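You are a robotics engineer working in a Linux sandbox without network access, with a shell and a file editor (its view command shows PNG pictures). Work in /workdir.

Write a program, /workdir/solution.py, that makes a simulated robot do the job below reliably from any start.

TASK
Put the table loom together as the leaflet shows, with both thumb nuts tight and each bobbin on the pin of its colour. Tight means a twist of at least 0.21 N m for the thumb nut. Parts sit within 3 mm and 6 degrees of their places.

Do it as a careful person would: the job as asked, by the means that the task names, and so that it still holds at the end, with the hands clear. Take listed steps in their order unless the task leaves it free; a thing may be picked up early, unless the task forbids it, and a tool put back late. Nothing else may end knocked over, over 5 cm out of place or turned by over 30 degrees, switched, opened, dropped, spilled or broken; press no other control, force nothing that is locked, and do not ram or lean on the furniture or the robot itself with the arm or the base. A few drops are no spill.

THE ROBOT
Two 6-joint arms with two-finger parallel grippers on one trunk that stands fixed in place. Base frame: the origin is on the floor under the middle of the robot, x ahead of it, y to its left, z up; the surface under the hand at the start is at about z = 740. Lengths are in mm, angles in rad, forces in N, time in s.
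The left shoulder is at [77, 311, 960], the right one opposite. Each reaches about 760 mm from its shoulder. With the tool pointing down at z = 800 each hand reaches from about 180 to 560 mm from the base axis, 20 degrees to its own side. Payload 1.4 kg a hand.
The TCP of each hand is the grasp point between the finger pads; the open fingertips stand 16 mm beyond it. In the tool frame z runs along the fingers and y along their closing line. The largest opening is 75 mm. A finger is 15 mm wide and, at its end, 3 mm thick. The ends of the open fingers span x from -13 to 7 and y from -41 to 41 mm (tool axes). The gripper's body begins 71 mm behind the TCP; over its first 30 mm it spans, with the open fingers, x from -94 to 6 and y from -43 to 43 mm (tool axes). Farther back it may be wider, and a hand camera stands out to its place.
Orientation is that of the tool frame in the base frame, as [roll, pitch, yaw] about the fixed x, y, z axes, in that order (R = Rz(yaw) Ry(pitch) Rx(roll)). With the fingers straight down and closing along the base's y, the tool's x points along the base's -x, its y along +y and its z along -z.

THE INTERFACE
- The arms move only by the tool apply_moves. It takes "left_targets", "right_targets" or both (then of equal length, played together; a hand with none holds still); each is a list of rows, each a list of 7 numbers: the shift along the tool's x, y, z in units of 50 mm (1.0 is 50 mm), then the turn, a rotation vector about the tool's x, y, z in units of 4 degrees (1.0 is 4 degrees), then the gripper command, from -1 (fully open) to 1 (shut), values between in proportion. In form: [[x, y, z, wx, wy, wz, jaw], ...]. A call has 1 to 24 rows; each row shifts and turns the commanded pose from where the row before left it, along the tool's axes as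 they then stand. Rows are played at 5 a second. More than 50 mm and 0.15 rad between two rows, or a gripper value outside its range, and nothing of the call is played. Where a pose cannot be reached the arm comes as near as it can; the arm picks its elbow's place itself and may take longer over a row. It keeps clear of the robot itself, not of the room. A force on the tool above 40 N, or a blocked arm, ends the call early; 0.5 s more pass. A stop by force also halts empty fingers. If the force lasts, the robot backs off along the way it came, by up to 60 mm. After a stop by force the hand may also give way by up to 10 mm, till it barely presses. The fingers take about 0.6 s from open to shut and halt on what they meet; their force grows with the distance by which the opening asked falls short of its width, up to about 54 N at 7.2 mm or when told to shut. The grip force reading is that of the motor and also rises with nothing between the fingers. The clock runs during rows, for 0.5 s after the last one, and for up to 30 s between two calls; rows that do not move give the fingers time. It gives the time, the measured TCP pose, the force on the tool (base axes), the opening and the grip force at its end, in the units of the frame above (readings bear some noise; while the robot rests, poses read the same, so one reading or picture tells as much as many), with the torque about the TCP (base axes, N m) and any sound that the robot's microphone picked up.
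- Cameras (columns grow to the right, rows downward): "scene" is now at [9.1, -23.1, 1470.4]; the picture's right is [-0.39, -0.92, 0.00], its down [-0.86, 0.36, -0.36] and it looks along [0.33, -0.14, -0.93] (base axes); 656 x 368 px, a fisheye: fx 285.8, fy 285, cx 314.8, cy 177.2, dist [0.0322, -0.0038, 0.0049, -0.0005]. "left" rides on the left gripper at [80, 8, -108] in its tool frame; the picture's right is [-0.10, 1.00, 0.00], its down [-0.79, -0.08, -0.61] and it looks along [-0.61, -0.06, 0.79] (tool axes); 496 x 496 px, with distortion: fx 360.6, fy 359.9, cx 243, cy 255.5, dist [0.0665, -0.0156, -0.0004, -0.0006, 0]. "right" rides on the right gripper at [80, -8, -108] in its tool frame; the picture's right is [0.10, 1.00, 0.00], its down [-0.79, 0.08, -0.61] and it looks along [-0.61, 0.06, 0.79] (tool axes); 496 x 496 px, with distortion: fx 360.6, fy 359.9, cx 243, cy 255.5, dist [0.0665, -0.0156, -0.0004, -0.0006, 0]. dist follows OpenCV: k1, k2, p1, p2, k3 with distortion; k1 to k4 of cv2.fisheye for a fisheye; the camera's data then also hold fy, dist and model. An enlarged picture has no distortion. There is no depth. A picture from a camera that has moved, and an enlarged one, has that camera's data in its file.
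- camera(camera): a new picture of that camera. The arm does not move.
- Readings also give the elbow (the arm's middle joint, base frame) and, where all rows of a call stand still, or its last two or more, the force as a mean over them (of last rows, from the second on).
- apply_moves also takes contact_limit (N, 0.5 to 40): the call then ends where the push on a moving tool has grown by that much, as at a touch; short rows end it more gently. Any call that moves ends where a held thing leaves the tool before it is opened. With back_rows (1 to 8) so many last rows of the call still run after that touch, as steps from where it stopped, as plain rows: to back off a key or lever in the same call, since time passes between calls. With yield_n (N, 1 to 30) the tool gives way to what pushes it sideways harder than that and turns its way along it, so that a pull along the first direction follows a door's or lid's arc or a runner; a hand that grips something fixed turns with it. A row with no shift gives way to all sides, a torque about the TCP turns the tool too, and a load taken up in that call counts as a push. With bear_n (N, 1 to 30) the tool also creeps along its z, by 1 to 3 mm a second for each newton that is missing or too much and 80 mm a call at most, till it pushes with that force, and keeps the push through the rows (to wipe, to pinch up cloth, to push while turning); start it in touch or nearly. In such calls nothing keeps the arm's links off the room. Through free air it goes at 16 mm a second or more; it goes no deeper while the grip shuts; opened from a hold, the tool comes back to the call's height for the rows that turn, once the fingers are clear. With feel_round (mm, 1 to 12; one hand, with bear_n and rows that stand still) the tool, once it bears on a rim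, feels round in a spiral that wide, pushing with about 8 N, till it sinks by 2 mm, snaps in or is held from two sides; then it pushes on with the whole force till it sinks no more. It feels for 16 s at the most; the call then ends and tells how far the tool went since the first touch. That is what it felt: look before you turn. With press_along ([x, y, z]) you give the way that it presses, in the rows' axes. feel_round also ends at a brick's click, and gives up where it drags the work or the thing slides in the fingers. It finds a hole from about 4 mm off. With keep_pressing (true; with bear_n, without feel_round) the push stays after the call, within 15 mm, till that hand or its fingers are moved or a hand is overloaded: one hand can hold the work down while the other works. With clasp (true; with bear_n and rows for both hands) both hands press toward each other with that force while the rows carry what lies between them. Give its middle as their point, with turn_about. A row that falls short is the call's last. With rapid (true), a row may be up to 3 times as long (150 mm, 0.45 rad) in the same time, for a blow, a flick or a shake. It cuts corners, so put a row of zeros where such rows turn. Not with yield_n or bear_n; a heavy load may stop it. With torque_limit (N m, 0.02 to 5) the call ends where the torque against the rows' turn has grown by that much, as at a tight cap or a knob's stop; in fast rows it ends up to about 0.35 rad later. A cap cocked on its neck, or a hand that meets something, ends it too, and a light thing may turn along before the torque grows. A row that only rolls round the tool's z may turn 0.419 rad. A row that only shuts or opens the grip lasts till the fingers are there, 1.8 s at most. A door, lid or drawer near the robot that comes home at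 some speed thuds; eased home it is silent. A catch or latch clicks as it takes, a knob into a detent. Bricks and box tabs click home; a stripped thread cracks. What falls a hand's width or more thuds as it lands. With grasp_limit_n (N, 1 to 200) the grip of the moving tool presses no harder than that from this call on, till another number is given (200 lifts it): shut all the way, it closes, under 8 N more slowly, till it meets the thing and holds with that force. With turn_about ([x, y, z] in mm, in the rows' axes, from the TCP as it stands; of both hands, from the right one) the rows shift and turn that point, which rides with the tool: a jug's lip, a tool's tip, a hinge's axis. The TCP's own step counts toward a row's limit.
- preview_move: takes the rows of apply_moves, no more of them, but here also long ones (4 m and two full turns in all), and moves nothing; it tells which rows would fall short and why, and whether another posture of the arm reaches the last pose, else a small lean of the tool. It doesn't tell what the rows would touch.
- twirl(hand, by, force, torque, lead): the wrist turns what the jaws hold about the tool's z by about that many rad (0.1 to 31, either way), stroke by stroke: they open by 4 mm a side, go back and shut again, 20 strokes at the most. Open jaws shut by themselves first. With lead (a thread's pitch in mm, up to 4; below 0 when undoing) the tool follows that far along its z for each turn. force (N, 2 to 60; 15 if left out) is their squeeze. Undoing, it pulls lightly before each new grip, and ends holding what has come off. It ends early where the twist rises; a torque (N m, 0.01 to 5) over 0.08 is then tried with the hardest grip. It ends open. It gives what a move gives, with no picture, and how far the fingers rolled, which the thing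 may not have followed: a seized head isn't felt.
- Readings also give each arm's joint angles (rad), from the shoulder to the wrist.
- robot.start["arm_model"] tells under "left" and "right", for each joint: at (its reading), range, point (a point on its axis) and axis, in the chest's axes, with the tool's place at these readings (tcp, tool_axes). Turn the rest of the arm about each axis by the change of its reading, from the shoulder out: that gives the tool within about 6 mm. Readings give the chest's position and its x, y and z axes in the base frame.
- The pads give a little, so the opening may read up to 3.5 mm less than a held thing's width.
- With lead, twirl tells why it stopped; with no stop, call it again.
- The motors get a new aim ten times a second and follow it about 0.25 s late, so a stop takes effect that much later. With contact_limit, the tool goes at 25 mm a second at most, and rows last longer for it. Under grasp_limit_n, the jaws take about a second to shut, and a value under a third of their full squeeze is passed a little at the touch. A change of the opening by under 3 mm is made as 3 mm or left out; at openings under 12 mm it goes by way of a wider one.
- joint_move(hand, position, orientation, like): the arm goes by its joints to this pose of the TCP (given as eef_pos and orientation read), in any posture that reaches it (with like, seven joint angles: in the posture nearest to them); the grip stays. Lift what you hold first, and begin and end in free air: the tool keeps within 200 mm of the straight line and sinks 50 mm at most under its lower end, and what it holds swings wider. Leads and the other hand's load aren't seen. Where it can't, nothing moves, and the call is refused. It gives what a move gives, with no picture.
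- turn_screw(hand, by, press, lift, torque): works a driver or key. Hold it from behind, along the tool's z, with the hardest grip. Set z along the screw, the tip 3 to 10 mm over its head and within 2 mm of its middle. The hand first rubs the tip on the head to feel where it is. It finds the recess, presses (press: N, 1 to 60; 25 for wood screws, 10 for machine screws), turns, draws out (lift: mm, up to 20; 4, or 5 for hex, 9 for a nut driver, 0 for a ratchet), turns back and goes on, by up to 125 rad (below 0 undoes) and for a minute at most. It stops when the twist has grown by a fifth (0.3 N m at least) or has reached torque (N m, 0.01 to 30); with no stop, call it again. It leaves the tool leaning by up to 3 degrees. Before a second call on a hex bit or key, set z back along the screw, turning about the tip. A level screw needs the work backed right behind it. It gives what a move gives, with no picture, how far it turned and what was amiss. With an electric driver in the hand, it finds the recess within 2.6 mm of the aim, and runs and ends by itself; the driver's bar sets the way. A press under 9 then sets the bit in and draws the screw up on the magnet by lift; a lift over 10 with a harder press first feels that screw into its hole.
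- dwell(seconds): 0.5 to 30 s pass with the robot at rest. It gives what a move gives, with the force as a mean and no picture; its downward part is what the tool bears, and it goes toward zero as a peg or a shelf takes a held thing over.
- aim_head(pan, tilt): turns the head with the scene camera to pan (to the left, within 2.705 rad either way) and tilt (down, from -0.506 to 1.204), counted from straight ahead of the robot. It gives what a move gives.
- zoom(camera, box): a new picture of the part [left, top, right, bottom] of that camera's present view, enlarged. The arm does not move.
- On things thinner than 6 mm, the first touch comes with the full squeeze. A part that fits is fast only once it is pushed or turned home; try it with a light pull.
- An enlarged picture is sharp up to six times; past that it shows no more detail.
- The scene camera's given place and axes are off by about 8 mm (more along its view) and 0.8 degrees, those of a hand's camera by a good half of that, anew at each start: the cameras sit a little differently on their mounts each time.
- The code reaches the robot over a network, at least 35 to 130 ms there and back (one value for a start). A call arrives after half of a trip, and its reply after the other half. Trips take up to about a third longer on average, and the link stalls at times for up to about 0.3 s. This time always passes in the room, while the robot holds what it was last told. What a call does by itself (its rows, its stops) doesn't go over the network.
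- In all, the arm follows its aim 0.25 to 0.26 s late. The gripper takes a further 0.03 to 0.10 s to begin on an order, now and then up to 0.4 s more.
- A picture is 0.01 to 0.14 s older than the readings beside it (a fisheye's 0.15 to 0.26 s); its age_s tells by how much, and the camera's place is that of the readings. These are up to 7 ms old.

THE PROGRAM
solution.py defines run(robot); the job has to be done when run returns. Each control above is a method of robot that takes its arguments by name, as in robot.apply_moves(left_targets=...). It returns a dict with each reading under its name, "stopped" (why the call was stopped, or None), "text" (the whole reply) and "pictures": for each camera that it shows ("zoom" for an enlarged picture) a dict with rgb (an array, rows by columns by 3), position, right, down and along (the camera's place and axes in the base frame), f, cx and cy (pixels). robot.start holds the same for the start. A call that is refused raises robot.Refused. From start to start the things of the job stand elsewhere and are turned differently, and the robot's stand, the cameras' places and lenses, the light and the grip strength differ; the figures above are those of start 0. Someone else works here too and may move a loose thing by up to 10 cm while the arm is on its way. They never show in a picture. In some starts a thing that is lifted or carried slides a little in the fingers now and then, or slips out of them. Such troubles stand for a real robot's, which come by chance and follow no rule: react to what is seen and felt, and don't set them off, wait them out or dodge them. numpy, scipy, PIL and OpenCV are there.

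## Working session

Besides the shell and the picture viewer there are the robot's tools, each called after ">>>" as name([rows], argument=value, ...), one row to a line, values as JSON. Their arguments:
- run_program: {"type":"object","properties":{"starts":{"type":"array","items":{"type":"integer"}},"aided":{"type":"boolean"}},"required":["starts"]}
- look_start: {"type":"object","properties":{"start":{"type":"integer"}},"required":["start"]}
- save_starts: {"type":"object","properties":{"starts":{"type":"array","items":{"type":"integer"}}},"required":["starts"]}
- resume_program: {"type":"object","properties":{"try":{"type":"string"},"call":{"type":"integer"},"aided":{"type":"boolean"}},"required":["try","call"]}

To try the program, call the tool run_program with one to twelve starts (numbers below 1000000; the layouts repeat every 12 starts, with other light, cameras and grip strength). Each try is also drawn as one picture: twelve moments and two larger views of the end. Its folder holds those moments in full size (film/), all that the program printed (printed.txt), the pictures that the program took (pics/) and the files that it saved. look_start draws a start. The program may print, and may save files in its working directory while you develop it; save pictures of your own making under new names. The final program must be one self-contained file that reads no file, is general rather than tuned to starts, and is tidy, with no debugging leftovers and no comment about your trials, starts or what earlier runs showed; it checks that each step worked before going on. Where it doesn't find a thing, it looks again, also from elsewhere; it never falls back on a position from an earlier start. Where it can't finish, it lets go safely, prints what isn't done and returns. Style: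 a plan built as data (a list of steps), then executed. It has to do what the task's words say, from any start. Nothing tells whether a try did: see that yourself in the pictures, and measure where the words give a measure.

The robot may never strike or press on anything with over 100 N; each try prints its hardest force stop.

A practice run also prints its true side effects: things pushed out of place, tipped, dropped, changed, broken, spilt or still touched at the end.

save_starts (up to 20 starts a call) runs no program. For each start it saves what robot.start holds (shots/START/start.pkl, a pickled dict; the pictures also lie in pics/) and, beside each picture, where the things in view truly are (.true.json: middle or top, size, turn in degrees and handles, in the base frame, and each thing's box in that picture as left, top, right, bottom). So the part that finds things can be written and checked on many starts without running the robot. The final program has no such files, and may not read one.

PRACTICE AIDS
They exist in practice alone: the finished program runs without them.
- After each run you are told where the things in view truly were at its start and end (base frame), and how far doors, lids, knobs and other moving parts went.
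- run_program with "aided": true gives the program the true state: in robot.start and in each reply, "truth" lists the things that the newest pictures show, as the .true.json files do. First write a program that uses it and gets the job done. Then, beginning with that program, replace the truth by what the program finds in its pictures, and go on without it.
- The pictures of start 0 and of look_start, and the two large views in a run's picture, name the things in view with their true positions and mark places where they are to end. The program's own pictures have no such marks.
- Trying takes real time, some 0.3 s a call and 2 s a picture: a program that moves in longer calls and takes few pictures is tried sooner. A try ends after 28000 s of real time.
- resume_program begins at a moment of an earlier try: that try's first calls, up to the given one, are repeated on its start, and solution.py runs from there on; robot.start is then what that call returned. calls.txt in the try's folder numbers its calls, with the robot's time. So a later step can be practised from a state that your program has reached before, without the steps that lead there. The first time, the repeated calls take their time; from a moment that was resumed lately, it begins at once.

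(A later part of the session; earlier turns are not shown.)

```bash
cd /workdir && cat src/25_parts.py src/30_vision.py
```

```text
# The loom's measures. Each part's origin is the middle of its underside, a roller's its centre.
TABLE_Z = 740.0
TRAY_FLOOR = 3.6
BOARD_TOP = 22.0
FRAME_X, SIDE_Y = 25.0, 75.0
TENON = 14.0
SIDE_TOP, STUD_TOP = 84.0, 106.0
RAIL_HEIGHT = 12.0
NOTCH_X, NOTCH_DEPTH, AXLE = 60.0, 19.0, 6.0
PIN_X, PIN_YS, PIN_TOP = -100.0, (78.0, 36.0, -6.0), 52.0
COMB_Y = -64.0
FLOORS = {'tray': TRAY_FLOOR, 'board': BOARD_TOP}


def board_shape():
    s = Shape()
    s.prism([(-125, 0), (125, 0), (125, BOARD_TOP), (-125, BOARD_TOP)], 100, skip=(0,))
    for side in (-1, 1):
        s.line((side * 125, -100, 0), (side * 125, 100, 0), side * EX, weight=0.3)
        s.line((-125, side * 100, 0), (125, side * 100, 0), side * EY, weight=0.3)
        for end in (-1, 1):
            s.pocket(FRAME_X + end * 50, side * SIDE_Y, BOARD_TOP, 15.4, 8.3)
    s.block((-125, 125), (-100, 100), (0, BOARD_TOP))
    s.pocket(FRAME_X, 0, BOARD_TOP, 5.3, 60.3)
    s.pocket(PIN_X, COMB_Y, BOARD_TOP, 6.3, 22.4)
    for y in PIN_YS:
        s.ring(np.array([PIN_X, y, BOARD_TOP + 0.2]), EZ, 18, (0, 1))
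        s.lathe((PIN_X, y, 0), EZ, [(BOARD_TOP, 3), (PIN_TOP - 1.5, 3), (PIN_TOP, 1.5)], bare=(1,), weight=0.6)
    return s.finish()


def side_shape():
    s = Shape()
    floor = SIDE_TOP - NOTCH_DEPTH
    half = [(35, TENON), (35, 0), (65, 0), (65, TENON), (85, TENON), (85, SIDE_TOP), (68.2, SIDE_TOP), (68.2, floor),
            (51.8, floor), (51.8, SIDE_TOP)]
    s.prism(half + [(-x, z) for x, z in half[::-1]], 8)
    s.block((-85, 85), (-8, 8), (TENON, floor))
    s.block((-51.8, 51.8), (-8, 8), (TENON, SIDE_TOP))
    s.lathe((0, 0, 0), EZ, [(SIDE_TOP, 3), (STUD_TOP - 1.5, 3), (STUD_TOP, 1.5)], bare=(1,), weight=0.6)
    for end in (-1, 1):
        s.block((end * 68.2, end * 85), (-8, 8), (TENON, SIDE_TOP))
        s.block((end * 35, end * 65), (-8, 8), (0, TENON + 1))
        s.lathe((end * 34, 0, 0), EZ, [(SIDE_TOP, 3), (SIDE_TOP + 7, 3), (SIDE_TOP + 8, 2)], rings=(0,), bare=(1,))
    return s.finish()


def rail_shape():
    s = Shape()
    s.prism([(-85, 0), (85, 0), (85, RAIL_HEIGHT), (-85, RAIL_HEIGHT)], 9)
    s.block((-85, 85), (-9, 9), (0, RAIL_HEIGHT))
    for x, (z, facing) in itertools.product((-34, 0, 34), ((0, -1), (RAIL_HEIGHT, 1))):
        s.ring(np.array([x, 0, z]), EZ, 3.3, (0, facing), dark=-1, weight=2.5)
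    return s.finish()


def heddle_shape():
    s = Shape()
    s.prism([(-60, 0), (60, 0), (60, 118), (-60, 118)], 5)
    s.block((-60, 60), (-5, 5), (0, 118))
    window = [(-51, 26.3), (51, 26.3), (51, 100.3), (-51, 100.3)]
    for side, (a, b) in itertools.product((-1, 1), zip(window, np.roll(window, 1, 0))):
        s.line((a[0], side * 5, a[1]), (b[0], side * 5, b[1]), side * EY, weight=0.3)
    return s.finish()


def roller_shape():
    s = Shape()
    half = [(64, 16.3), (64, AXLE), (86, AXLE), (86, 11.7), (96, 11.7), (99, 9)]
    s.lathe((0, 0, 0), EX, [(-h, r) for h, r in half[::-1]] + half, rings=(0, 2, 3, 4, 5, 6, 7, 8, 9, 11))
    for end in (-1, 1):
        s.ring(EX * end * 55, EX, 16.3, (1, 0))
    s.band(EX, (-41, -37, -33, 33, 37, 41), 16.3)
    return s.finish()


def bobbin_shape():
    s = Shape()
    s.lathe((0, 0, 0), EZ, [(0, 14.1), (4.2, 14.1), (4.2, 13.5), (41, 13.5), (41, 14.1), (45, 14.1)], rings=(0, 4, 5))
    for z, facing in ((0, -1), (45, 1)):
        s.ring(EZ * z, EZ, 4.5, (0, facing), dark=-1, weight=0.5)
    s.band(EZ, (12, 19, 26, 33), 13.5)
    return s.finish()


def nut_shape():
    s = Shape()
    s.lathe((0, 0, 0), EZ, [(0, 9), (5, 9), (5, 14.1), (15, 14.1)], rings=(0, 2, 3))
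    for z, facing in ((0, -1), (15, 1)):
        s.ring(EZ * z, EZ, 3.0, (0, facing), dark=-1)
    return s.finish()


def comb_shape():
    s = Shape()
    s.prism([(-22, 0), (22, 0), (22, 36), (-22, 36)], 6)
    s.block((-22, 22), (-6, 6), (0, 36))
    s.lathe((0, 0, 0), EZ, [(36, 6), (52, 8.8), (84, 9.9), (92, 6.1)], rings=(3,))
    return s.finish()


def disc_shape():
    s = Shape()
    s.block((-1, 1), (-1, 1), (-2, -1))
    s.band(EZ, (0.5,), 12)
    return s.finish()


def leaflet_shape():
    """The room that is left to the leaflet, behind the board."""
    s = Shape()
    s.block((152, 220), (-185, 185), (0, 260))
    return s.finish()


def tray_shape():
    s = Shape()
    for side in (-1, 1):
        s.block((side * 120, side * 125), (-130, 130), (0, 14))
        s.block((-125, 125), (side * 125, side * 130), (0, 14))
    s.block((-125, 125), (-130, 130), (0, TRAY_FLOOR))
    return s.finish()


SHAPES = {'board': board_shape(), 'side': side_shape(), 'rail': rail_shape(), 'heddle': heddle_shape(),
          'roller': roller_shape(), 'bobbin': bobbin_shape(), 'nut': nut_shape(), 'comb': comb_shape(),
          'disc': disc_shape(), 'leaflet': leaflet_shape(), 'tray': tray_shape()}

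# How many there are of each part, and how it can lie: its roll, and the period of its yaw then, in degrees.
STOCK = {'side': 2, 'heddle': 1, 'roller': 2, 'rail': 2, 'comb': 1, 'bobbin': 3, 'nut': 2}
LIES = {'board': {0: 360}, 'side': {0: 180, 90: 360}, 'heddle': {0: 180, 90: 360}, 'roller': {0: 180},
        'rail': {0: 180, 90: 180}, 'comb': {0: 180, 90: 360}, 'bobbin': {0: 0, 90: 180},
        'nut': {0: 0, 180: 0, 90: 360}}


# ---------------------------------------------------------------------------
# Vision: fit the shapes' edges to the edges in pictures
# ---------------------------------------------------------------------------

class Node:
    """A frame in the world's tree: a thing, a hand or a camera."""

    def __init__(self, name, local, shape=None, parent=None, cov=None, margin=0.0):
        self.name, self.local, self.shape = name, local, shape
        self.parent, self.cov, self.margin = parent, cov, margin

    @property
    def world(self):
        return self.local if self.parent is None else self.parent.world @ self.local

    @property
    def at(self):
        return self.world[:3, 3]

    def rides_on(self, other):
        return self is other or (self.parent is not None and self.parent.rides_on(other))


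class Thing(Node):
    """A thing on the table. Its anchor is the pose at which it was last measured."""

    def __init__(self, name, local, cov=None, parent=None):
        super().__init__(name, local, SHAPES[name], parent, cov)
        self.anchor = local
        self.colour = self.step = None
        self.tight = False

    @property
    def kind(self):
        return KINDS.get((self.name, self.colour)) or KINDS[self.name]

    @property
    def middle(self):
        return apply(self.world, self.shape.middle)

    def put(self, local, parent):
        self.anchor, self.local, self.parent = local, local, parent

    def attach(self, parent):
        self.put(self.world if parent is None else inv(parent.world) @ self.world, parent)


class Picture:
    """An enlarged picture (it has no distortion) and the node of the camera that took it."""
    BINS = 8

    def __init__(self, data, camera):
        self.camera = camera
        self.rgb = np.asarray(data['rgb'])
        self.f, self.centre = data['f'], np.array([data['cx'], data['cy']])
        self.size = np.array(self.rgb.shape[1::-1])
        self.tone = cv2.GaussianBlur(np.log(self.rgb.astype(np.float32) + 40), (0, 0), 0.7)
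        self.maps = {}

    def project(self, points):
        """Pixels and camera coordinates of points in the world."""
        c = apply(inv(self.camera.world), points)
        return self.centre + self.f * c[..., :2] / np.maximum(c[..., 2:], 1e-3), c

    def rays(self, pixels):
        flat_ = (np.asarray(pixels, float) - self.centre) / self.f
        return unit(np.concatenate([flat_, np.ones_like(flat_[..., :1])], -1)) @ self.camera.world[:3, :3].T

    def inside(self, pixels, border=2):
        return ((pixels > border) & (pixels < self.size - 1 - border)).all(-1)

    def shows(self, node):
        c = apply(inv(self.camera.world), apply(node.world, node.shape.middle))
        edge = np.abs(self.centre + self.f * c[:2] / max(c[2], 1) - self.size / 2) - self.size / 2
        return c[2] > -node.shape.radius and (edge * max(c[2], 1) / self.f).max() < 1.3 * node.shape.radius

    def cut(self, node, margin):
        """The part of the picture round a thing."""
        pixels = self.project(apply(node.world, node.shape.corners))[0]
        low = np.clip(pixels.min(0) - margin, 0, self.size - 20).astype(int)
        high = np.clip(pixels.max(0) + margin, low + 20, self.size).astype(int)
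        cx, cy = self.centre - low
        return Picture(dict(rgb=self.rgb[low[1]:high[1], low[0]:high[0]], f=self.f, cx=cx, cy=cy), self.camera)

    def sample(self, image, pixels):
        grid = pixels.astype(np.float32).reshape(len(pixels), -1, 2)
        return cv2.remap(image, grid, None, cv2.INTER_LINEAR, borderMode=cv2.BORDER_REPLICATE).reshape(
            *pixels.shape[:-1], -1)

    def nearness(self, width):
        """For each direction of an edge, how near each pixel is to such an edge."""
        if 'distance' not in self.maps:
            smooth = cv2.GaussianBlur(self.tone, (0, 0), 0.8)
            gx, gy = (cv2.Sobel(smooth, cv2.CV_32F, *d) / 8 for d in ((1, 0), (0, 1)))
            floor = max(0.012, 2.5 * np.median(np.hypot(gx, gy).max(2)))
            angle = np.arctan2(2 * (gx * gy).sum(2), (gx * gx - gy * gy).sum(2)) / 2
            ridge = cv2.Canny((gx * 8000).astype(np.int16), (gy * 8000).astype(np.int16),
                              8000 * floor, 16000 * floor, L2gradient=True) > 0
            self.maps['distance'] = np.array([
                cv2.distanceTransform(np.uint8(~(ridge & (np.abs(wrap(angle - a, np.pi)) < 0.33))), cv2.DIST_L2, 3)
                for a in np.arange(self.BINS) * np.pi / self.BINS])
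        if width not in self.maps:
            near = np.exp(-0.5 * (np.minimum(self.maps['distance'], 99) / width) ** 2)
            self.maps[width] = near - 0.6 * np.array([cv2.blur(n, (int(20 + 6 * width),) * 2) for n in near])
        return self.maps[width]


class Probes:
    """The visible edge points of one thing in one picture."""
    PIXEL_NOISE, SHAPE_NOISE = 0.9, 0.6

    def __init__(self, picture, node, blockers, pitch=5.0):
        self.picture, self.node = picture, node
        eye, world = picture.camera.at, node.world
        points, tangents, dark, weight = node.shape.outline(apply(inv(world), eye))
        there = apply(world, points)
        pixels, c = picture.project(there)
        ahead = picture.project(apply(world, points + tangents * Shape.SPACING))[0] - pixels
        length = np.linalg.norm(ahead, axis=1)
        keep = picture.inside(pixels, 4) & (c[:, 2] > 20) & (length * c[:, 2] > 0.12 * picture.f * Shape.SPACING)
        run = np.cumsum(np.minimum(length * keep, pitch)) // pitch
        keep &= np.diff(run, prepend=-1) > 0
        for other in blockers:
            if keep.any() and other is not node:
                back = inv(other.world)
                keep[keep] = ~other.shape.hides(apply(back, eye), apply(back, there[keep]), other.margin - 0.3)
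        if keep.any():
            keep[keep] = ~node.shape.hides(apply(inv(world), eye), points[keep], -0.3)
        self.points, self.weight = points[keep], weight[keep, 0]
        self.noise = np.hypot(self.PIXEL_NOISE, self.SHAPE_NOISE * picture.f / c[keep, 2])
        self.along = unit(ahead[keep])
        self.normal = self.along[:, ::-1] * (-1, 1)
        self.bins = np.round(np.arctan2(*self.normal.T[::-1]) / np.pi * Picture.BINS).astype(int) % Picture.BINS
        darker = picture.project(apply(world, points[keep] + dark[keep] * 0.1))[0] - pixels[keep]
        self.sign = -np.sign(np.round((darker * self.normal).sum(1), 6))
        self.peaks = self.strength = self.miss = None

    def __len__(self):
        return len(self.points)

    def pixels(self):
        return self.picture.project(apply(self.node.world, self.points))[0]

    def slopes(self, free):
        """The points' pixels, and how they move with a nudge of each free node."""
        there = apply(self.node.world, self.points)
        pixels, c = self.picture.project(there)
        axes = self.picture.camera.world[:3, :3].T
        by_point = (axes[:2] - (c[:, :2] / c[:, 2:])[:, :, None] * axes[2]) * (self.picture.f / c[:, 2])[:, None, None]
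        slopes = np.zeros((len(c), 2, 6 * len(free)))
        for i, node in enumerate(free):
            share = int(self.node.rides_on(node)) - int(self.picture.camera.rides_on(node))
            if share:
                frame = np.eye(3) if node.parent is None else node.parent.world[:3, :3]
                slopes[..., 6 * i:6 * i + 3] = share * by_point @ frame
                slopes[..., 6 * i + 3:6 * i + 6] = share * np.cross((there - node.at)[:, None], by_point) @ frame
        return pixels, slopes

    def measure(self, reach):
        """Find the picture's edges across each point, within reach pixels."""
        self.origin = self.pixels()
        steps = np.arange(-reach - 1, reach + 1.01, 0.5)
        grid = (self.origin[:, None, None] + steps[:, None, None] * self.normal[:, None, None]
                + np.arange(-2, 3)[:, None] * self.along[:, None, None])
        strips = self.picture.sample(self.picture.tone, grid)
        change = (strips[:, 2:] - strips[:, :-2]).mean(2)
        size = np.linalg.norm(change, axis=2)
        size[self.sign[:, None] * change.sum(2) < 0] *= 0.1
        left, mid, right = size[:, :-2], size[:, 1:-1], size[:, 2:]
        top = (mid >= left) & (mid > right) & (mid > 0.022) & (mid > 1.8 * np.quantile(size, 0.25, axis=1)[:, None])
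        place = steps[2:-2] + 0.25 * (left - right) / np.minimum(left - 2 * mid + right, -1e-9)
        strength = np.where(top, mid, 0)
        order = np.argsort(-strength, axis=1)[:, :4]
        self.peaks = np.take_along_axis(np.where(top, place, 99), order, 1)
        self.strength = np.take_along_axis(strength, order, 1)

    def pull(self, pixels, width):
        """Each point's offset to its likeliest edge, and the trust in it."""
        offset = self.peaks - ((pixels - self.origin) * self.normal).sum(1)[:, None]
        merit = self.strength / (self.strength + 0.06) / (1 + (offset / width) ** 2) ** 2
        best = merit.argmax(1)[:, None]
        self.miss = np.take_along_axis(offset, best, 1)[:, 0]
        return self.miss, np.take_along_axis(merit, best, 1)[:, 0] * self.weight


class Fit:
    """Moves the free nodes, held by their covariances, till the things' edges lie on those in the pictures."""

    def __init__(self, pictures, things, free, blockers):
        self.pictures, self.things, self.free, self.blockers = pictures, things, free, blockers
        self.prior = [node.local for node in free]
        self.cov = np.zeros((6 * len(free),) * 2)
        for i, node in enumerate(free):
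            self.cov[6 * i:6 * i + 6, 6 * i:6 * i + 6] = node.cov
        self.stiffness = np.linalg.inv(self.cov)
        self.probes, self.posterior = [], self.cov
        self.random = np.random.default_rng(0)

    def place(self, locals_):
        for node, local in zip(self.free, locals_):
            node.local = local

    def move(self, step):
        self.place([nudge(node.local, s) for node, s in zip(self.free, step.reshape(-1, 6))])

    def strain(self):
        return np.concatenate([gap(prior, node.local) for prior, node in zip(self.prior, self.free)])

    def probe(self, pitch=5.0):
        found = (Probes(p, node, self.blockers, pitch) for p in self.pictures for node in self.things)
        self.probes = [p for p in found if len(p)]

    def search(self, count, lead):
        """Draw poses of the leading nodes, narrow in on those near many edges, and return the best few."""
        self.probe(9.0)
        if not self.probes:
            return [np.zeros(len(self.cov))]
        root = np.linalg.cholesky(self.cov)[:, :6 * lead]
        size = root.shape[1]
        thin = max(1, round(sum(map(len, self.probes)) / 260))
        sets = []
        for p in self.probes:
            pixels, slopes = p.slopes(self.free)
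            sets.append((p.picture, pixels[::thin], slopes[::thin] @ root, p.bins[::thin], p.weight[::thin] * thin))
        moves = np.vstack([s[2].reshape(-1, size) for s in sets])
        gains, modes = np.linalg.eigh(moves.T @ moves / len(moves))
        gains = np.sqrt(np.maximum(gains, 1e-9))

        def score(draws, width):
            total = -0.7 * (draws ** 2).sum(1)
            for picture, pixels, slopes, bins, weight in sets:
                at = (slopes.reshape(-1, size) @ draws.T).reshape(len(pixels), 2, -1) + pixels[..., None] + 0.5
                u, v = (at[:, k].astype(np.int32).clip(0, picture.size[k] - 1) for k in (0, 1))
                total += weight @ picture.nearness(width)[bins[:, None], v, u]
            return total

        def distinct(draws, scores, apart, most):
            chosen, open_ = [], np.ones(len(draws), bool)
            seen = draws @ modes * gains
            while open_.any() and len(chosen) < most:
                chosen.append(np.where(open_, scores, -np.inf).argmax())
                open_ &= np.linalg.norm(seen - seen[chosen[-1]], axis=1) > apart
            return draws[chosen]

        widths = [w for w in (12, 8, 5, 3.5, 2.5, 1.7, 1.2) if w < max(gains.max() / 2, 2.6)]
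        draws = self.random.normal(size=(4000 if gains.max() > 6 else 1200, size)) * 1.2
        draws[0] = 0
        for width in widths + widths[-1:]:
            kept = distinct(draws, score(draws, width), 0.8 * width, 24)
            jitter = self.random.normal(size=(len(kept), 50, size)) * np.minimum(0.55, 0.55 * width / gains) @ modes.T
            jitter *= self.random.uniform(0.2, 1.3, (len(kept), 50, 1))
            jitter[:, 0] = 0
            draws = (kept[:, None] + jitter).reshape(-1, size)
        return list(distinct(draws, score(draws, widths[-1]), 2.5, count) @ root.T)

    def refine(self, stages=((7, 2.5), (4, 1.2), (3, 0.7))):
        for reach, width in stages:
            self.probe()
            for p in self.probes:
                p.measure(reach)
            for _ in range(4):
                normal, pull = self.stiffness.copy(), -self.stiffness @ self.strain()
                self.merit = -0.5 * self.strain() @ self.stiffness @ self.strain()
                for p in self.probes:
                    pixels, slopes = p.slopes(self.free)
                    rows = np.einsum('nk,nkj->nj', p.normal, slopes)
                    offset, trust = p.pull(pixels, width)
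                    normal += rows.T @ (rows * (trust / p.noise ** 2)[:, None])
                    pull += rows.T @ (offset * trust / p.noise ** 2)
                    self.merit += trust.sum()
                self.move(np.linalg.solve(normal, pull))
        self.posterior = np.linalg.inv(normal)
        return self.merit

    def run(self, count=3, lead=1):
        tried = []
        for step in self.search(count, lead):
            self.place(self.prior)
            self.move(step)
            tried.append((self.refine(((6, 2.0), (3, 1.0))), [node.local for node in self.free]))
        self.place(max(tried, key=lambda t: t[0])[1])
        self.refine(((4, 1.0), (3, 0.7)))
        return self

    def support(self, *nodes):
        """The share of some things' visible edge points that lie on an edge, and their number."""
        own = [p for p in self.probes if p.node in nodes]
        total = sum(p.weight.sum() for p in own)
        return (sum(p.weight[np.abs(p.miss) < 0.85 * p.noise].sum() for p in own) / total if total else 0.0), total

    def cov_of(self, node):
        i = 6 * self.free.index(node)
        return self.posterior[i:i + 6, i:i + 6]
```

```bash
cd /workdir && cat src/35_search.py src/40_kinematics.py src/45_grips.py
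```

```text
# ---------------------------------------------------------------------------
# Searching a picture for a thing whose place is not known
# ---------------------------------------------------------------------------

WORKPLACE = ((240.0, 740.0), (-560.0, 560.0))
COLOURS = {'red': (170, 35, 35), 'yellow': (215, 165, 40), 'blue': (35, 60, 140), 'white': (220, 210, 190)}


def floor_under(spots, things):
    """The height of the table, a tray or the board at each of some places (x, y)."""
    heights = np.full(len(spots), TABLE_Z)
    for thing in things:
        if thing.name in FLOORS:
            own = apply(inv(thing.world), np.c_[spots, heights])[:, :2]
            heights[(np.abs(own) < thing.shape.high[:2]).all(1)] = TABLE_Z + FLOORS[thing.name]
    return heights


def resting(shape, roll):
    """The pose in which a shape, rolled about its x by some degrees, lies on a floor with its middle over the origin."""
    r = rot(EX * roll * DEG)
    return pose(np.r_[-(r @ shape.middle)[:2], -(shape.corners @ r[2]).min()], r)


def colour_of(picture, thing, blockers):
    """The name of the colour that most of a thing's painted points show; None if too few are in sight."""
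    points = apply(thing.world, np.reshape(thing.shape.paint, (-1, 3)))
    for other in blockers:
        back = inv(other.world)
        points = points[~other.shape.hides(apply(back, picture.camera.at), apply(back, points), other.margin - 0.3)]
    pixels = picture.project(points)[0]
    pixels = pixels[picture.inside(pixels)]
    if len(pixels) < 4:
        return None
    misses = np.log(picture.sample(picture.rgb, pixels) + 15.0)[:, None] - np.log(np.add(list(COLOURS.values()), 15))
    return list(COLOURS)[np.bincount(misses.std(2).argmin(1)).argmax()]


def find_trays(picture):
    """The poses of the two dark red trays."""
    step, half = 2.5, SHAPES['tray'].high[:2]
    xs, ys = (np.arange(low - 60, high + 60, step) for low, high in WORKPLACE)
    spots = np.stack(np.meshgrid(xs, ys, [TABLE_Z + 8]), -1)[:, :, 0]
    red = np.float32(picture.sample(picture.tone, picture.project(spots)[0]) @ (1, -2, 1) > 0.25)
    cells = np.stack(np.meshgrid(*[np.arange(-76, 77) * step] * 2), -1)
    yaws, scores, found = np.arange(-45, 45) * DEG, [], []
    for yaw in yaws:
        outside = (np.abs(cells @ rot(EZ * yaw)[:2, :2]) - half).max(-1)
        kernel = np.where(outside < 0, 1 + 2 * (outside > -8), -3.0 * (outside < 8))
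        scores.append(cv2.filter2D(red, -1, kernel / kernel.clip(0).sum(), borderType=cv2.BORDER_CONSTANT))
    scores = np.array(scores)
    while len(found) < 2 and scores.max() > 0.25:
        i, v, u = np.unravel_index(scores.argmax(), scores.shape)
        found.append(flat(xs[u], ys[v], TABLE_Z, yaws[i]))
        scores[:, np.linalg.norm(spots - spots[v, u], axis=-1) < 240] = 0
    return found


def unexplained(picture, things):
    """A mask of the pixels that no known part covers."""
    mask = np.ones(picture.size[::-1], np.uint8)
    for thing in things:
        if thing.name not in FLOORS:
            for corners in thing.shape.pieces:
                pixels, c = picture.project(apply(thing.world, corners))
                if c[:, 2].min() > 20:
                    cv2.fillConvexPoly(mask, cv2.convexHull(np.int32(pixels.clip(-1e4, 1e4))), 0)
    return cv2.erode(mask, np.ones((5, 5), np.uint8))


def scan(picture, name, roll, things, count):
    """The likeliest poses of a thing that lies in one way anywhere on the workplace."""
    shape, period = SHAPES[name], LIES[name][roll] * DEG
    rest = resting(shape, roll)
    step = np.clip(shape.radius / 17, 2.5, 9)
    spots = np.stack(np.meshgrid(*(np.arange(*ends, step) for ends in WORKPLACE)), -1).reshape(-1, 2)
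    spots = np.c_[spots, floor_under(spots, things)]
    pixels, c = picture.project(spots)
    seen = picture.inside(pixels) & (c[:, 2] > 100)
    spots, scale = spots[seen], picture.f / np.median(c[seen, 2])
    near = picture.nearness(round(0.55 * step * scale)) * unexplained(picture, things)
    reach = np.linalg.norm(apply(rest, shape.corners)[:, :2], axis=1).max()
    yaws = np.linspace(0, period, 1 + int(period * reach / step), endpoint=False)
    scores = np.zeros((len(yaws), len(spots)), np.float32)
    cells = np.unique((spots[:, :2] - spots[:, :2].min(0)) // 190, axis=0, return_inverse=True)[1].ravel()
    for cell in (np.flatnonzero(cells == i) for i in range(cells.max() + 1)):
        centre = spots[cell].mean(0)
        shifts = np.float32((spots[cell] - centre) @ picture.camera.world[:3, :3]).T
        for i, yaw in enumerate(yaws):
            p = Probes(picture, Node('', flat(*centre, yaw) @ rest, shape), [], scale * max(3, shape.radius / 8))
            c = np.float32(picture.project(apply(p.node.world, p.points))[1]).T[:, :, None] + shifts[:, None]
            u, v = ((c[k] / c[2] * picture.f + float(picture.centre[k] + 0.5)).astype(np.int32)
                    .clip(0, picture.size[k] - 1) for k in (0, 1))
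            scores[i, cell] = p.weight @ near[p.bins[:, None], v, u] / np.sqrt(p.weight.sum() + 5)
    found = []
    for _ in range(count):
        i, j = np.unravel_index(scores.argmax(), scores.shape)
        found.append(flat(*spots[j], yaws[i]) @ rest)
        alike = np.abs(wrap(yaws - yaws[i], period + 1e-9)) * reach < 4 * step
        scores[np.ix_(alike, np.linalg.norm(spots - spots[j], axis=1) < 3 * step)] = 0
    return found


# ---------------------------------------------------------------------------
# The arm's geometry
# ---------------------------------------------------------------------------

JOINTS = [0, 1, 3, 4, 5, 6]
FINGER_EDGE, FINGER_TIP = 6.3, 15.5


def finger_shape(side):
    """A finger, with its pad in the plane y = 0."""
    s = Shape()
    end, tip, knee, heel = ((FINGER_EDGE, side * y, z) for y, z in ((0, 15.5), (2.6, 15.5), (7.4, -11.2), (21.5, -45)))
    pad = [(-5.9, 0, 15.5), (-27.2, side * 0.5, -10), (-42.3, side * 1.5, -28)]
    s.line(tip, knee, EX, dark=-side * EY)
    s.line(knee, heel, EX, dark=-side * EY)
    s.line(end, tip, EX, dark=-EZ, weight=3, trim=0.7)
    s.line(end, pad[0], -side * EY, dark=-EZ)
    s.line(pad[0], pad[1], -side * EY, dark=EX, weight=0.5)
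    s.line(pad[1], pad[2], -side * EY, dark=EX, weight=0.5)
    waist = (FINGER_EDGE, side * 0.6, -11.2)
    s.solid([end, tip, knee, waist, *pad[:2], (-5.9, side * 2.6, 15.5), (-27.2, side * 5, -10)])
    s.solid([knee, heel, waist, *pad[1:], (-42.3, side * 10, -28),
             *itertools.product((FINGER_EDGE, -60), (side * 3, side * 25), (-62,))])
    return s.finish()


def palm_shape():
    s = Shape()
    s.block((-94, 6), (-46, 46), (-88, -64))
    s.block((0, 12), (-60, 60), (-88, -57))
    s.lathe((-44, 0, 0), EZ, [(-200, 30), (-88, 30)], bare=(0,))
    return s.finish()


def limb_shape(length):
    s = Shape()
    s.lathe((0, 0, 0), EX, [(-35, 45), (length + 35, 45)], bare=(0,))
    return s.finish()


def finger_points():
    """Points on the surface of the finger on the +y side, with its pad in the plane y = 0."""
    points = []
    for z, far, inner, outer in ((FINGER_TIP, -6, 0, 2.6), (10, -10.5, 0, 3.6), (4, -15.5, 0, 4.7), (-3, -21.5, 0, 5.9),
                                 (-11, -28, 0.5, 7.4), (-20, -36, 1, 11), (-29, -43, 1.5, 15), (-38, -54, 2, 18.5),
                                 (-47, -72, 2.5, 22), (-54, -94, 3, 24), (-63, -94, 3, 25)):
        for x in np.linspace(far, FINGER_EDGE, 2 + int((FINGER_EDGE - far) // (7 if z > -30 else 12))):
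            points += [(x, inner, z), (x, outer, z)]
    return np.array(points)


def palm_balls(side):
    """Balls (centre and radius) that cover the gripper's body, the camera and its stalk."""
    balls = [(x, y, -76, 12) for x in np.linspace(-84, -4, 6) for y in np.linspace(-46, 46, 7)
             if x in (-84, -4) or abs(y) == 46 or y == 0]
    balls += [(-44, 0, z, 31) for z in (-110, -135, -160, -185)]
    balls += [(x, side * 8 * (x + 44) / 134, -120, 7) for x in range(-10, 80, 9)]
    balls += [(88, side * 8, -118, 19)]
    return np.array(balls, float)


class Linkage:
    """One arm as its motors read it: a turret, three joints in one plane, a sideways wrist and a roll."""

    def __init__(self, model, chest):
        self.rest = np.array(model['at'])[JOINTS]
        self.limits = np.array(model['range'])[JOINTS]
        self.points = apply(chest, np.array(model['point'])[JOINTS])
        self.axes = unit(np.array(model['axis'])[JOINTS] @ chest[:3, :3].T)
        self.tool = chest @ pose(model['tcp'], Rotation.from_matrix(np.array(model['tool_axes']).T).as_matrix())
        p, a = self.points, self.axes
        wrist = p[4] + a[4] * ((p[5] - p[4]) @ a[4])
        self.wrist = apply(inv(self.tool), wrist)
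        out = unit(np.cross(a[1], EZ))
        self.shoulder = np.array([(p[1] - p[0]) @ out, p[1][2]])
        links = np.array([p[2] - p[1], p[3] - p[2], wrist - p[3]])
        self.lengths = np.hypot(links @ out, links[:, 2])
        self.senses = np.sign([a[0][2], 1, 1, 1, a[4] @ out, a[5] @ self.tool[:3, 2]])
        self.zero = self.rest - self.angles(self.tool[None])[0][0] * self.senses

    def forward(self, q, stretch=(0, 0, 0)):
        """The tool's pose, the joints' places and their axes."""
        m, points, axes = np.eye(4), [], []
        for i, (p, a) in enumerate(zip(self.points, self.axes)):
            if 2 <= i <= 4:
                m = shifted(m, stretch[i - 2] * unit(apply(m, p) - points[-1]))
            points.append(apply(m, p))
            axes.append(m[:3, :3] @ a)
            r = rot(a * (q[i] - self.rest[i]))
            m = m @ pose(p - r @ p, r)
        return m @ self.tool, np.array(points), np.array(axes)

    def angles(self, tools):
        """For many tool poses: geometric joint angles, reach to spare, and balls that cover the arm."""
        x, z = tools[:, :3, 0], tools[:, :3, 2]
        wrist = tools[:, :3, 3] + tools[:, :3, :3] @ self.wrist
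        out = unit((wrist - self.points[0]) * (1, 1, 0))
        normal = np.cross(EZ, out)
        sideways = (z * normal).sum(1)
        link = unit(z - sideways[:, None] * normal)
        hinge = np.cross(link, normal)
        upper, fore, short = self.lengths
        end = wrist - short * link
        u, v = ((end - self.points[0]) * out).sum(1) - self.shoulder[0], self.shoulder[1] - end[:, 2]
        span = np.hypot(u, v)
        bend = np.arccos(np.clip((span ** 2 - upper ** 2 - fore ** 2) / (2 * upper * fore), -1, 1))
        dip = np.arctan2(v, u) - np.arctan2(fore * np.sin(bend), upper + fore * np.cos(bend))
        pitch = np.arctan2(-link[:, 2], (link * out).sum(1))
        angles = np.stack([np.arctan2(out[:, 1], out[:, 0]), dip, bend, pitch - dip - bend,
                           np.arcsin(np.clip(sideways, -1, 1)),
                           np.arctan2((np.cross(-hinge, x) * z).sum(1), (-hinge * x).sum(1))], 1)
        back = -np.cos(dip + bend)[:, None] * out + np.sin(dip + bend)[:, None] * EZ
        balls = [(wrist + 50 * hinge, 38), (end, 45)] + [(end + d * back, 40) for d in (50, 100, 150, 200, 250)]
        return angles, upper + fore - span, np.stack([np.c_[c, np.full(len(c), r)] for c, r in balls], 1)

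    def inverse(self, tools):
        angles, spare, balls = self.angles(tools)
        return self.zero + angles * self.senses, spare, balls

    def within(self, q):
        """Joint angles kept off their ends, and the elbow off its straight place."""
        low = self.limits[:, 0] + 0.02
        low[2] = self.zero[2] + 0.27
        return np.clip(q, low, self.limits[:, 1] - 0.02)


class Calibration:
    """Where the tool truly is at given joint readings: a Kalman filter on the arm's errors, fed by pictures."""
    OFFSETS, SAG, STRETCH, BASE, TOOL, DRIFT, SLACK = np.split(np.arange(36), [6, 9, 12, 18, 24, 30])
    SPREAD = np.r_[[0.015] * 3, [0.03] * 3, [0.006] * 3, [1.5] * 3, 11, 11, 5, [0.9 * DEG] * 3, [1] * 3,
                   [0.6 * DEG] * 3, [0.8] * 3, [0.15 * DEG] * 3, 0.002, [0.0007] * 5]

    def __init__(self, link):
        self.link = link
        self.state, self.cov = np.zeros(36), np.diag(self.SPREAD ** 2)
        self.state[self.SAG] = 0.005
        self.sense = np.zeros(6)    # the way that each joint last went, from -1 to 1

    def predict(self, q):
        """The tool's true pose, and how it moves with the errors (the first six: with the joints)."""
        x = self.state
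        tool, points, axes = self.link.forward(q)
        masses = np.array([points[2], points[3], apply(tool, (-44, 0, -120))])
        load = np.array([-np.cross(masses[i - 1:] - points[i], EZ).sum(0) @ axes[i] for i in (1, 2, 3)])
        load /= (900, 550, 190)
        true = q + x[self.OFFSETS] + x[self.SLACK] * self.sense + np.r_[0, x[self.SAG] * load, 0, 0]
        tool, points, axes = self.link.forward(true, x[self.STRETCH])
        at, frame, none = tool[:3, 3], tool[:3, :3], np.zeros((3, 3))
        joints = np.vstack([np.cross(axes, at - points).T, axes.T])
        links = unit(np.diff(points[1:5], axis=0)).T
        slopes = np.hstack([joints, joints[:, 1:4] * load, np.vstack([links, none]),
                            np.block([[np.eye(3), -skew(at - points[0])], [none, np.eye(3)]]),
                            np.block([[frame, none], [none, frame]]), np.eye(6), joints * self.sense])
        return nudge(tool, slopes[:, 12:30] @ x[12:30]), slopes

    def inverse(self, tools):
        """For many true tool poses: joint readings, reach to spare, room to the joints' ends, and the arm's balls."""
        x, centre = self.state, self.link.points[0]
        base = shifted(turned(np.eye(4), centre, x[self.BASE][3:]), x[self.BASE][:3])
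        q, spare, balls = self.link.inverse(inv(base) @ tools @ inv(nudge(np.eye(4), x[self.TOOL])))
        q -= x[self.OFFSETS]
        balls[..., :3] = apply(base, balls[..., :3])
        return q, spare, np.minimum(q - self.link.limits[:, 0], self.link.limits[:, 1] - q).min(1), balls

    def aim(self, goal):
        """The joint readings at which the tool truly has a pose, or comes nearest to it."""
        q = self.link.within(self.inverse(goal[None])[0][0])
        scale = np.r_[1, 1, 1, 60, 60, 60]
        for _ in range(8):
            tool, slopes = self.predict(q)
            miss, slopes = gap(tool, goal) * scale, slopes[:, :6] * scale[:, None]
            if np.abs(miss).max() < 0.02:
                break
            free = np.ones(6, bool)
            for _ in range(2):
                step = np.linalg.solve((slopes * free).T @ (slopes * free) + 5 * np.eye(6), (slopes * free).T @ miss)
                free &= np.abs(self.link.within(q + step) - q) > 0.5 * np.abs(step) - 1e-9
            q = self.link.within(q + step.clip(-0.2, 0.2))
        return q

    def moved(self, change):
        """What holds only for one place fades as the joints move."""
        keep = np.ones(36)
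        keep[self.DRIFT] = 0.95 * np.exp(-np.linalg.norm(change) / 0.8)
        self.state *= keep
        self.cov = self.cov * np.outer(keep, keep) + np.diag((1 - keep ** 2) * self.SPREAD ** 2)

    def forget(self):
        """Trust what was learnt no more than what was known at first."""
        self.cov = np.diag(self.SPREAD ** 2)

    def doubt(self, q):
        slopes = self.predict(q)[1]
        return slopes @ self.cov @ slopes.T + spread(0.1, 0.03)

    def learn(self, q, seen, cov):
        """Take over a pose and its covariance that a fit has made of the predicted ones."""
        tool, slopes = self.predict(q)
        gain = self.cov @ slopes.T @ np.linalg.inv(self.doubt(q))
        self.cov = self.cov - gain @ (self.doubt(q) - cov) @ gain.T
        self.state = self.state + gain @ gap(tool, seen)


# ---------------------------------------------------------------------------
# Ways to hold each kind of part
# ---------------------------------------------------------------------------

DOWN = np.diag([-1.0, 1.0, -1.0])
PAD_MIDDLE = np.array([-2.0, 0.0, 5.0])
PAD_POINTS = np.array([(x, 0, z) for z in np.arange(14.0, -10, -2.5) for x in np.arange(5, 0.83 * z - 18, -2.5)])
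FINGER_POINTS = finger_points()


def tools_apply(tools, points):
    """Points of the tool, for each of many tool poses."""
    return points @ tools[:, :3, :3].transpose(0, 2, 1) + tools[:, None, :3, 3]


def spins(count, axis=EZ):
    return [pose(r=rot(axis * a)) for a in np.arange(count) * 2 * np.pi / count]


class Kind:
    """A kind of part: its shape and weight, the turns that leave it alike, and its grips as tool poses in its frame.

    Each pinch is a turn (degrees) that takes y to its closing line, a width, and places for the pads' middle,
    with a price for each.
    """

    def __init__(self, shape, weight, alike, pinches):
        self.shape, self.weight, self.alike = SHAPES[shape], weight, np.array(alike)
        grips, widths, prices = [], [], []
        for (turn, width, places), lean in itertools.product(pinches, np.arange(-90, 91, 7.5) * DEG):
            turn = rot(np.multiply(turn, DEG))
            frame = turn @ rot(-EY * lean) @ DOWN
            for x, z, price in places:
                grips.append(pose(turn @ (x, 0, z) - frame @ PAD_MIDDLE, frame))
                widths.append(width)
                prices.append(price)
        grips, widths = np.array(grips), np.array(widths, float)
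        across = grips[:, None, :3, 1] * widths[:, None, None] / 2
        pads, fingers = tools_apply(grips, PAD_POINTS), tools_apply(grips, FINGER_POINTS[::2] * (1, 0, 1))
        palm = palm_balls(0)
        touch = np.min([(self.distance(pads + side * (across - unit(across))) < 0).sum(1) for side in (-1, 1)], 0)
        room = np.min([self.distance(fingers + side * (across + 2 * unit(across))).min(1) for side in (-1, 1)], 0)
        keep = (touch >= 8) & (room > 0.3) & ((self.distance(tools_apply(grips, palm[:, :3])) - palm[:, 3]).min(1) > 6)
        self.grips, self.widths, self.prices = grips[keep], widths[keep], (prices + 14 / np.maximum(touch, 1))[keep]
        spans = (np.linspace(a, b, 2 + int((b - a) // 14)) for a, b in zip(self.shape.low, self.shape.high))
        grid = np.array(list(itertools.product(*spans)))
        self.points = np.vstack([grid[self.shape.distance(grid) < 5], self.shape.corners[::5]])

    def distance(self, points):
        return self.shape.distance(points.reshape(-1, 3)).reshape(points.shape[:-1])


def places(xs, zs, price=0.0, per_mm=0.0):
    return [(x, z, price + per_mm * abs(x)) for x in xs for z in zs]


def kinds():
    square = (0, 0, 0)
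    barrel = places((-45, -20, 0, 20), (0, 4), per_mm=0.015)
    plank = (places((-38, -20, 0, 20), (66, 74), per_mm=0.015) + places((-76, -60), (52,), per_mm=0.02)
             + places((-77,), (70,), per_mm=0.02))
    return {
        'side': Kind('side', 1.45, spins(2), [(square, 16, plank)]),
        'heddle': Kind('heddle', 0.55, spins(2), [(square, 10, places((-52, -40, -20, 0), (109,), per_mm=0.01)
                                                   + places((-55,), (80, 95), 0.8))]),
        'roller': Kind('roller', 0.7, [a @ b for a in spins(2) for b in spins(45, EX)],
                       [(square, 32.6, barrel), (square, 23.4, places((-94, -91, 91, 94), (0, 2.5, 5), 1.0))]),
        ('roller', 'red'): Kind('roller', 0.7, spins(2), [((roll, 0, 0), 32.6, barrel) for roll in range(-40, 41, 10)]),
        'rail': Kind('rail', 0.22, spins(2),
                     [(square, 18, places((-76, -60, -45, -22, 0), (12, 13.5, 15), per_mm=0.015))]),
        'nut': Kind('nut', 0.1, spins(72),
                    [(square, 28.4, places((0,), (15, 16.5)) + places((-3, -6), (15,), per_mm=0.1)),
                     ((180, 0, 0), 28.4, places((0,), (-3.5, -7), 2.0))]),
        'bobbin': Kind('bobbin', 0.15, spins(36), [(square, 27.5, places((0,), (26, 33)))]),
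        'comb': Kind('comb', 0.15, spins(2), [(square, 12, places((-13, 0), (28,)))]
                     + [((0, 0, bearing), 19, places((0,), (66, 76), 0.6)) for bearing in range(0, 180, 15)])}


KINDS = kinds()


def way_out(tools):
    """The steepest way by which open fingers slip off what is between them."""
    closing = tools[..., :3, 1]
    return unit(EZ - closing[..., 2:] * closing)


def clearance(balls, things, limit=40.0):
    """The least distance from the table and from things, for each row of balls (centre and radius)."""
    centres, radii = balls[..., :3].reshape(-1, 3), balls[..., 3].ravel()
    least = np.minimum(centres[:, 2] - TABLE_Z - radii, limit)
    for thing in things:
        own = apply(inv(thing.world), centres)
        near = np.maximum(thing.shape.low - own, own - thing.shape.high).max(1) - radii < least
        if near.any():
            least[near] = np.minimum(least[near], thing.shape.distance(own[near]) - radii[near])
    return least.reshape(balls.shape[:-1]).min(-1)
```

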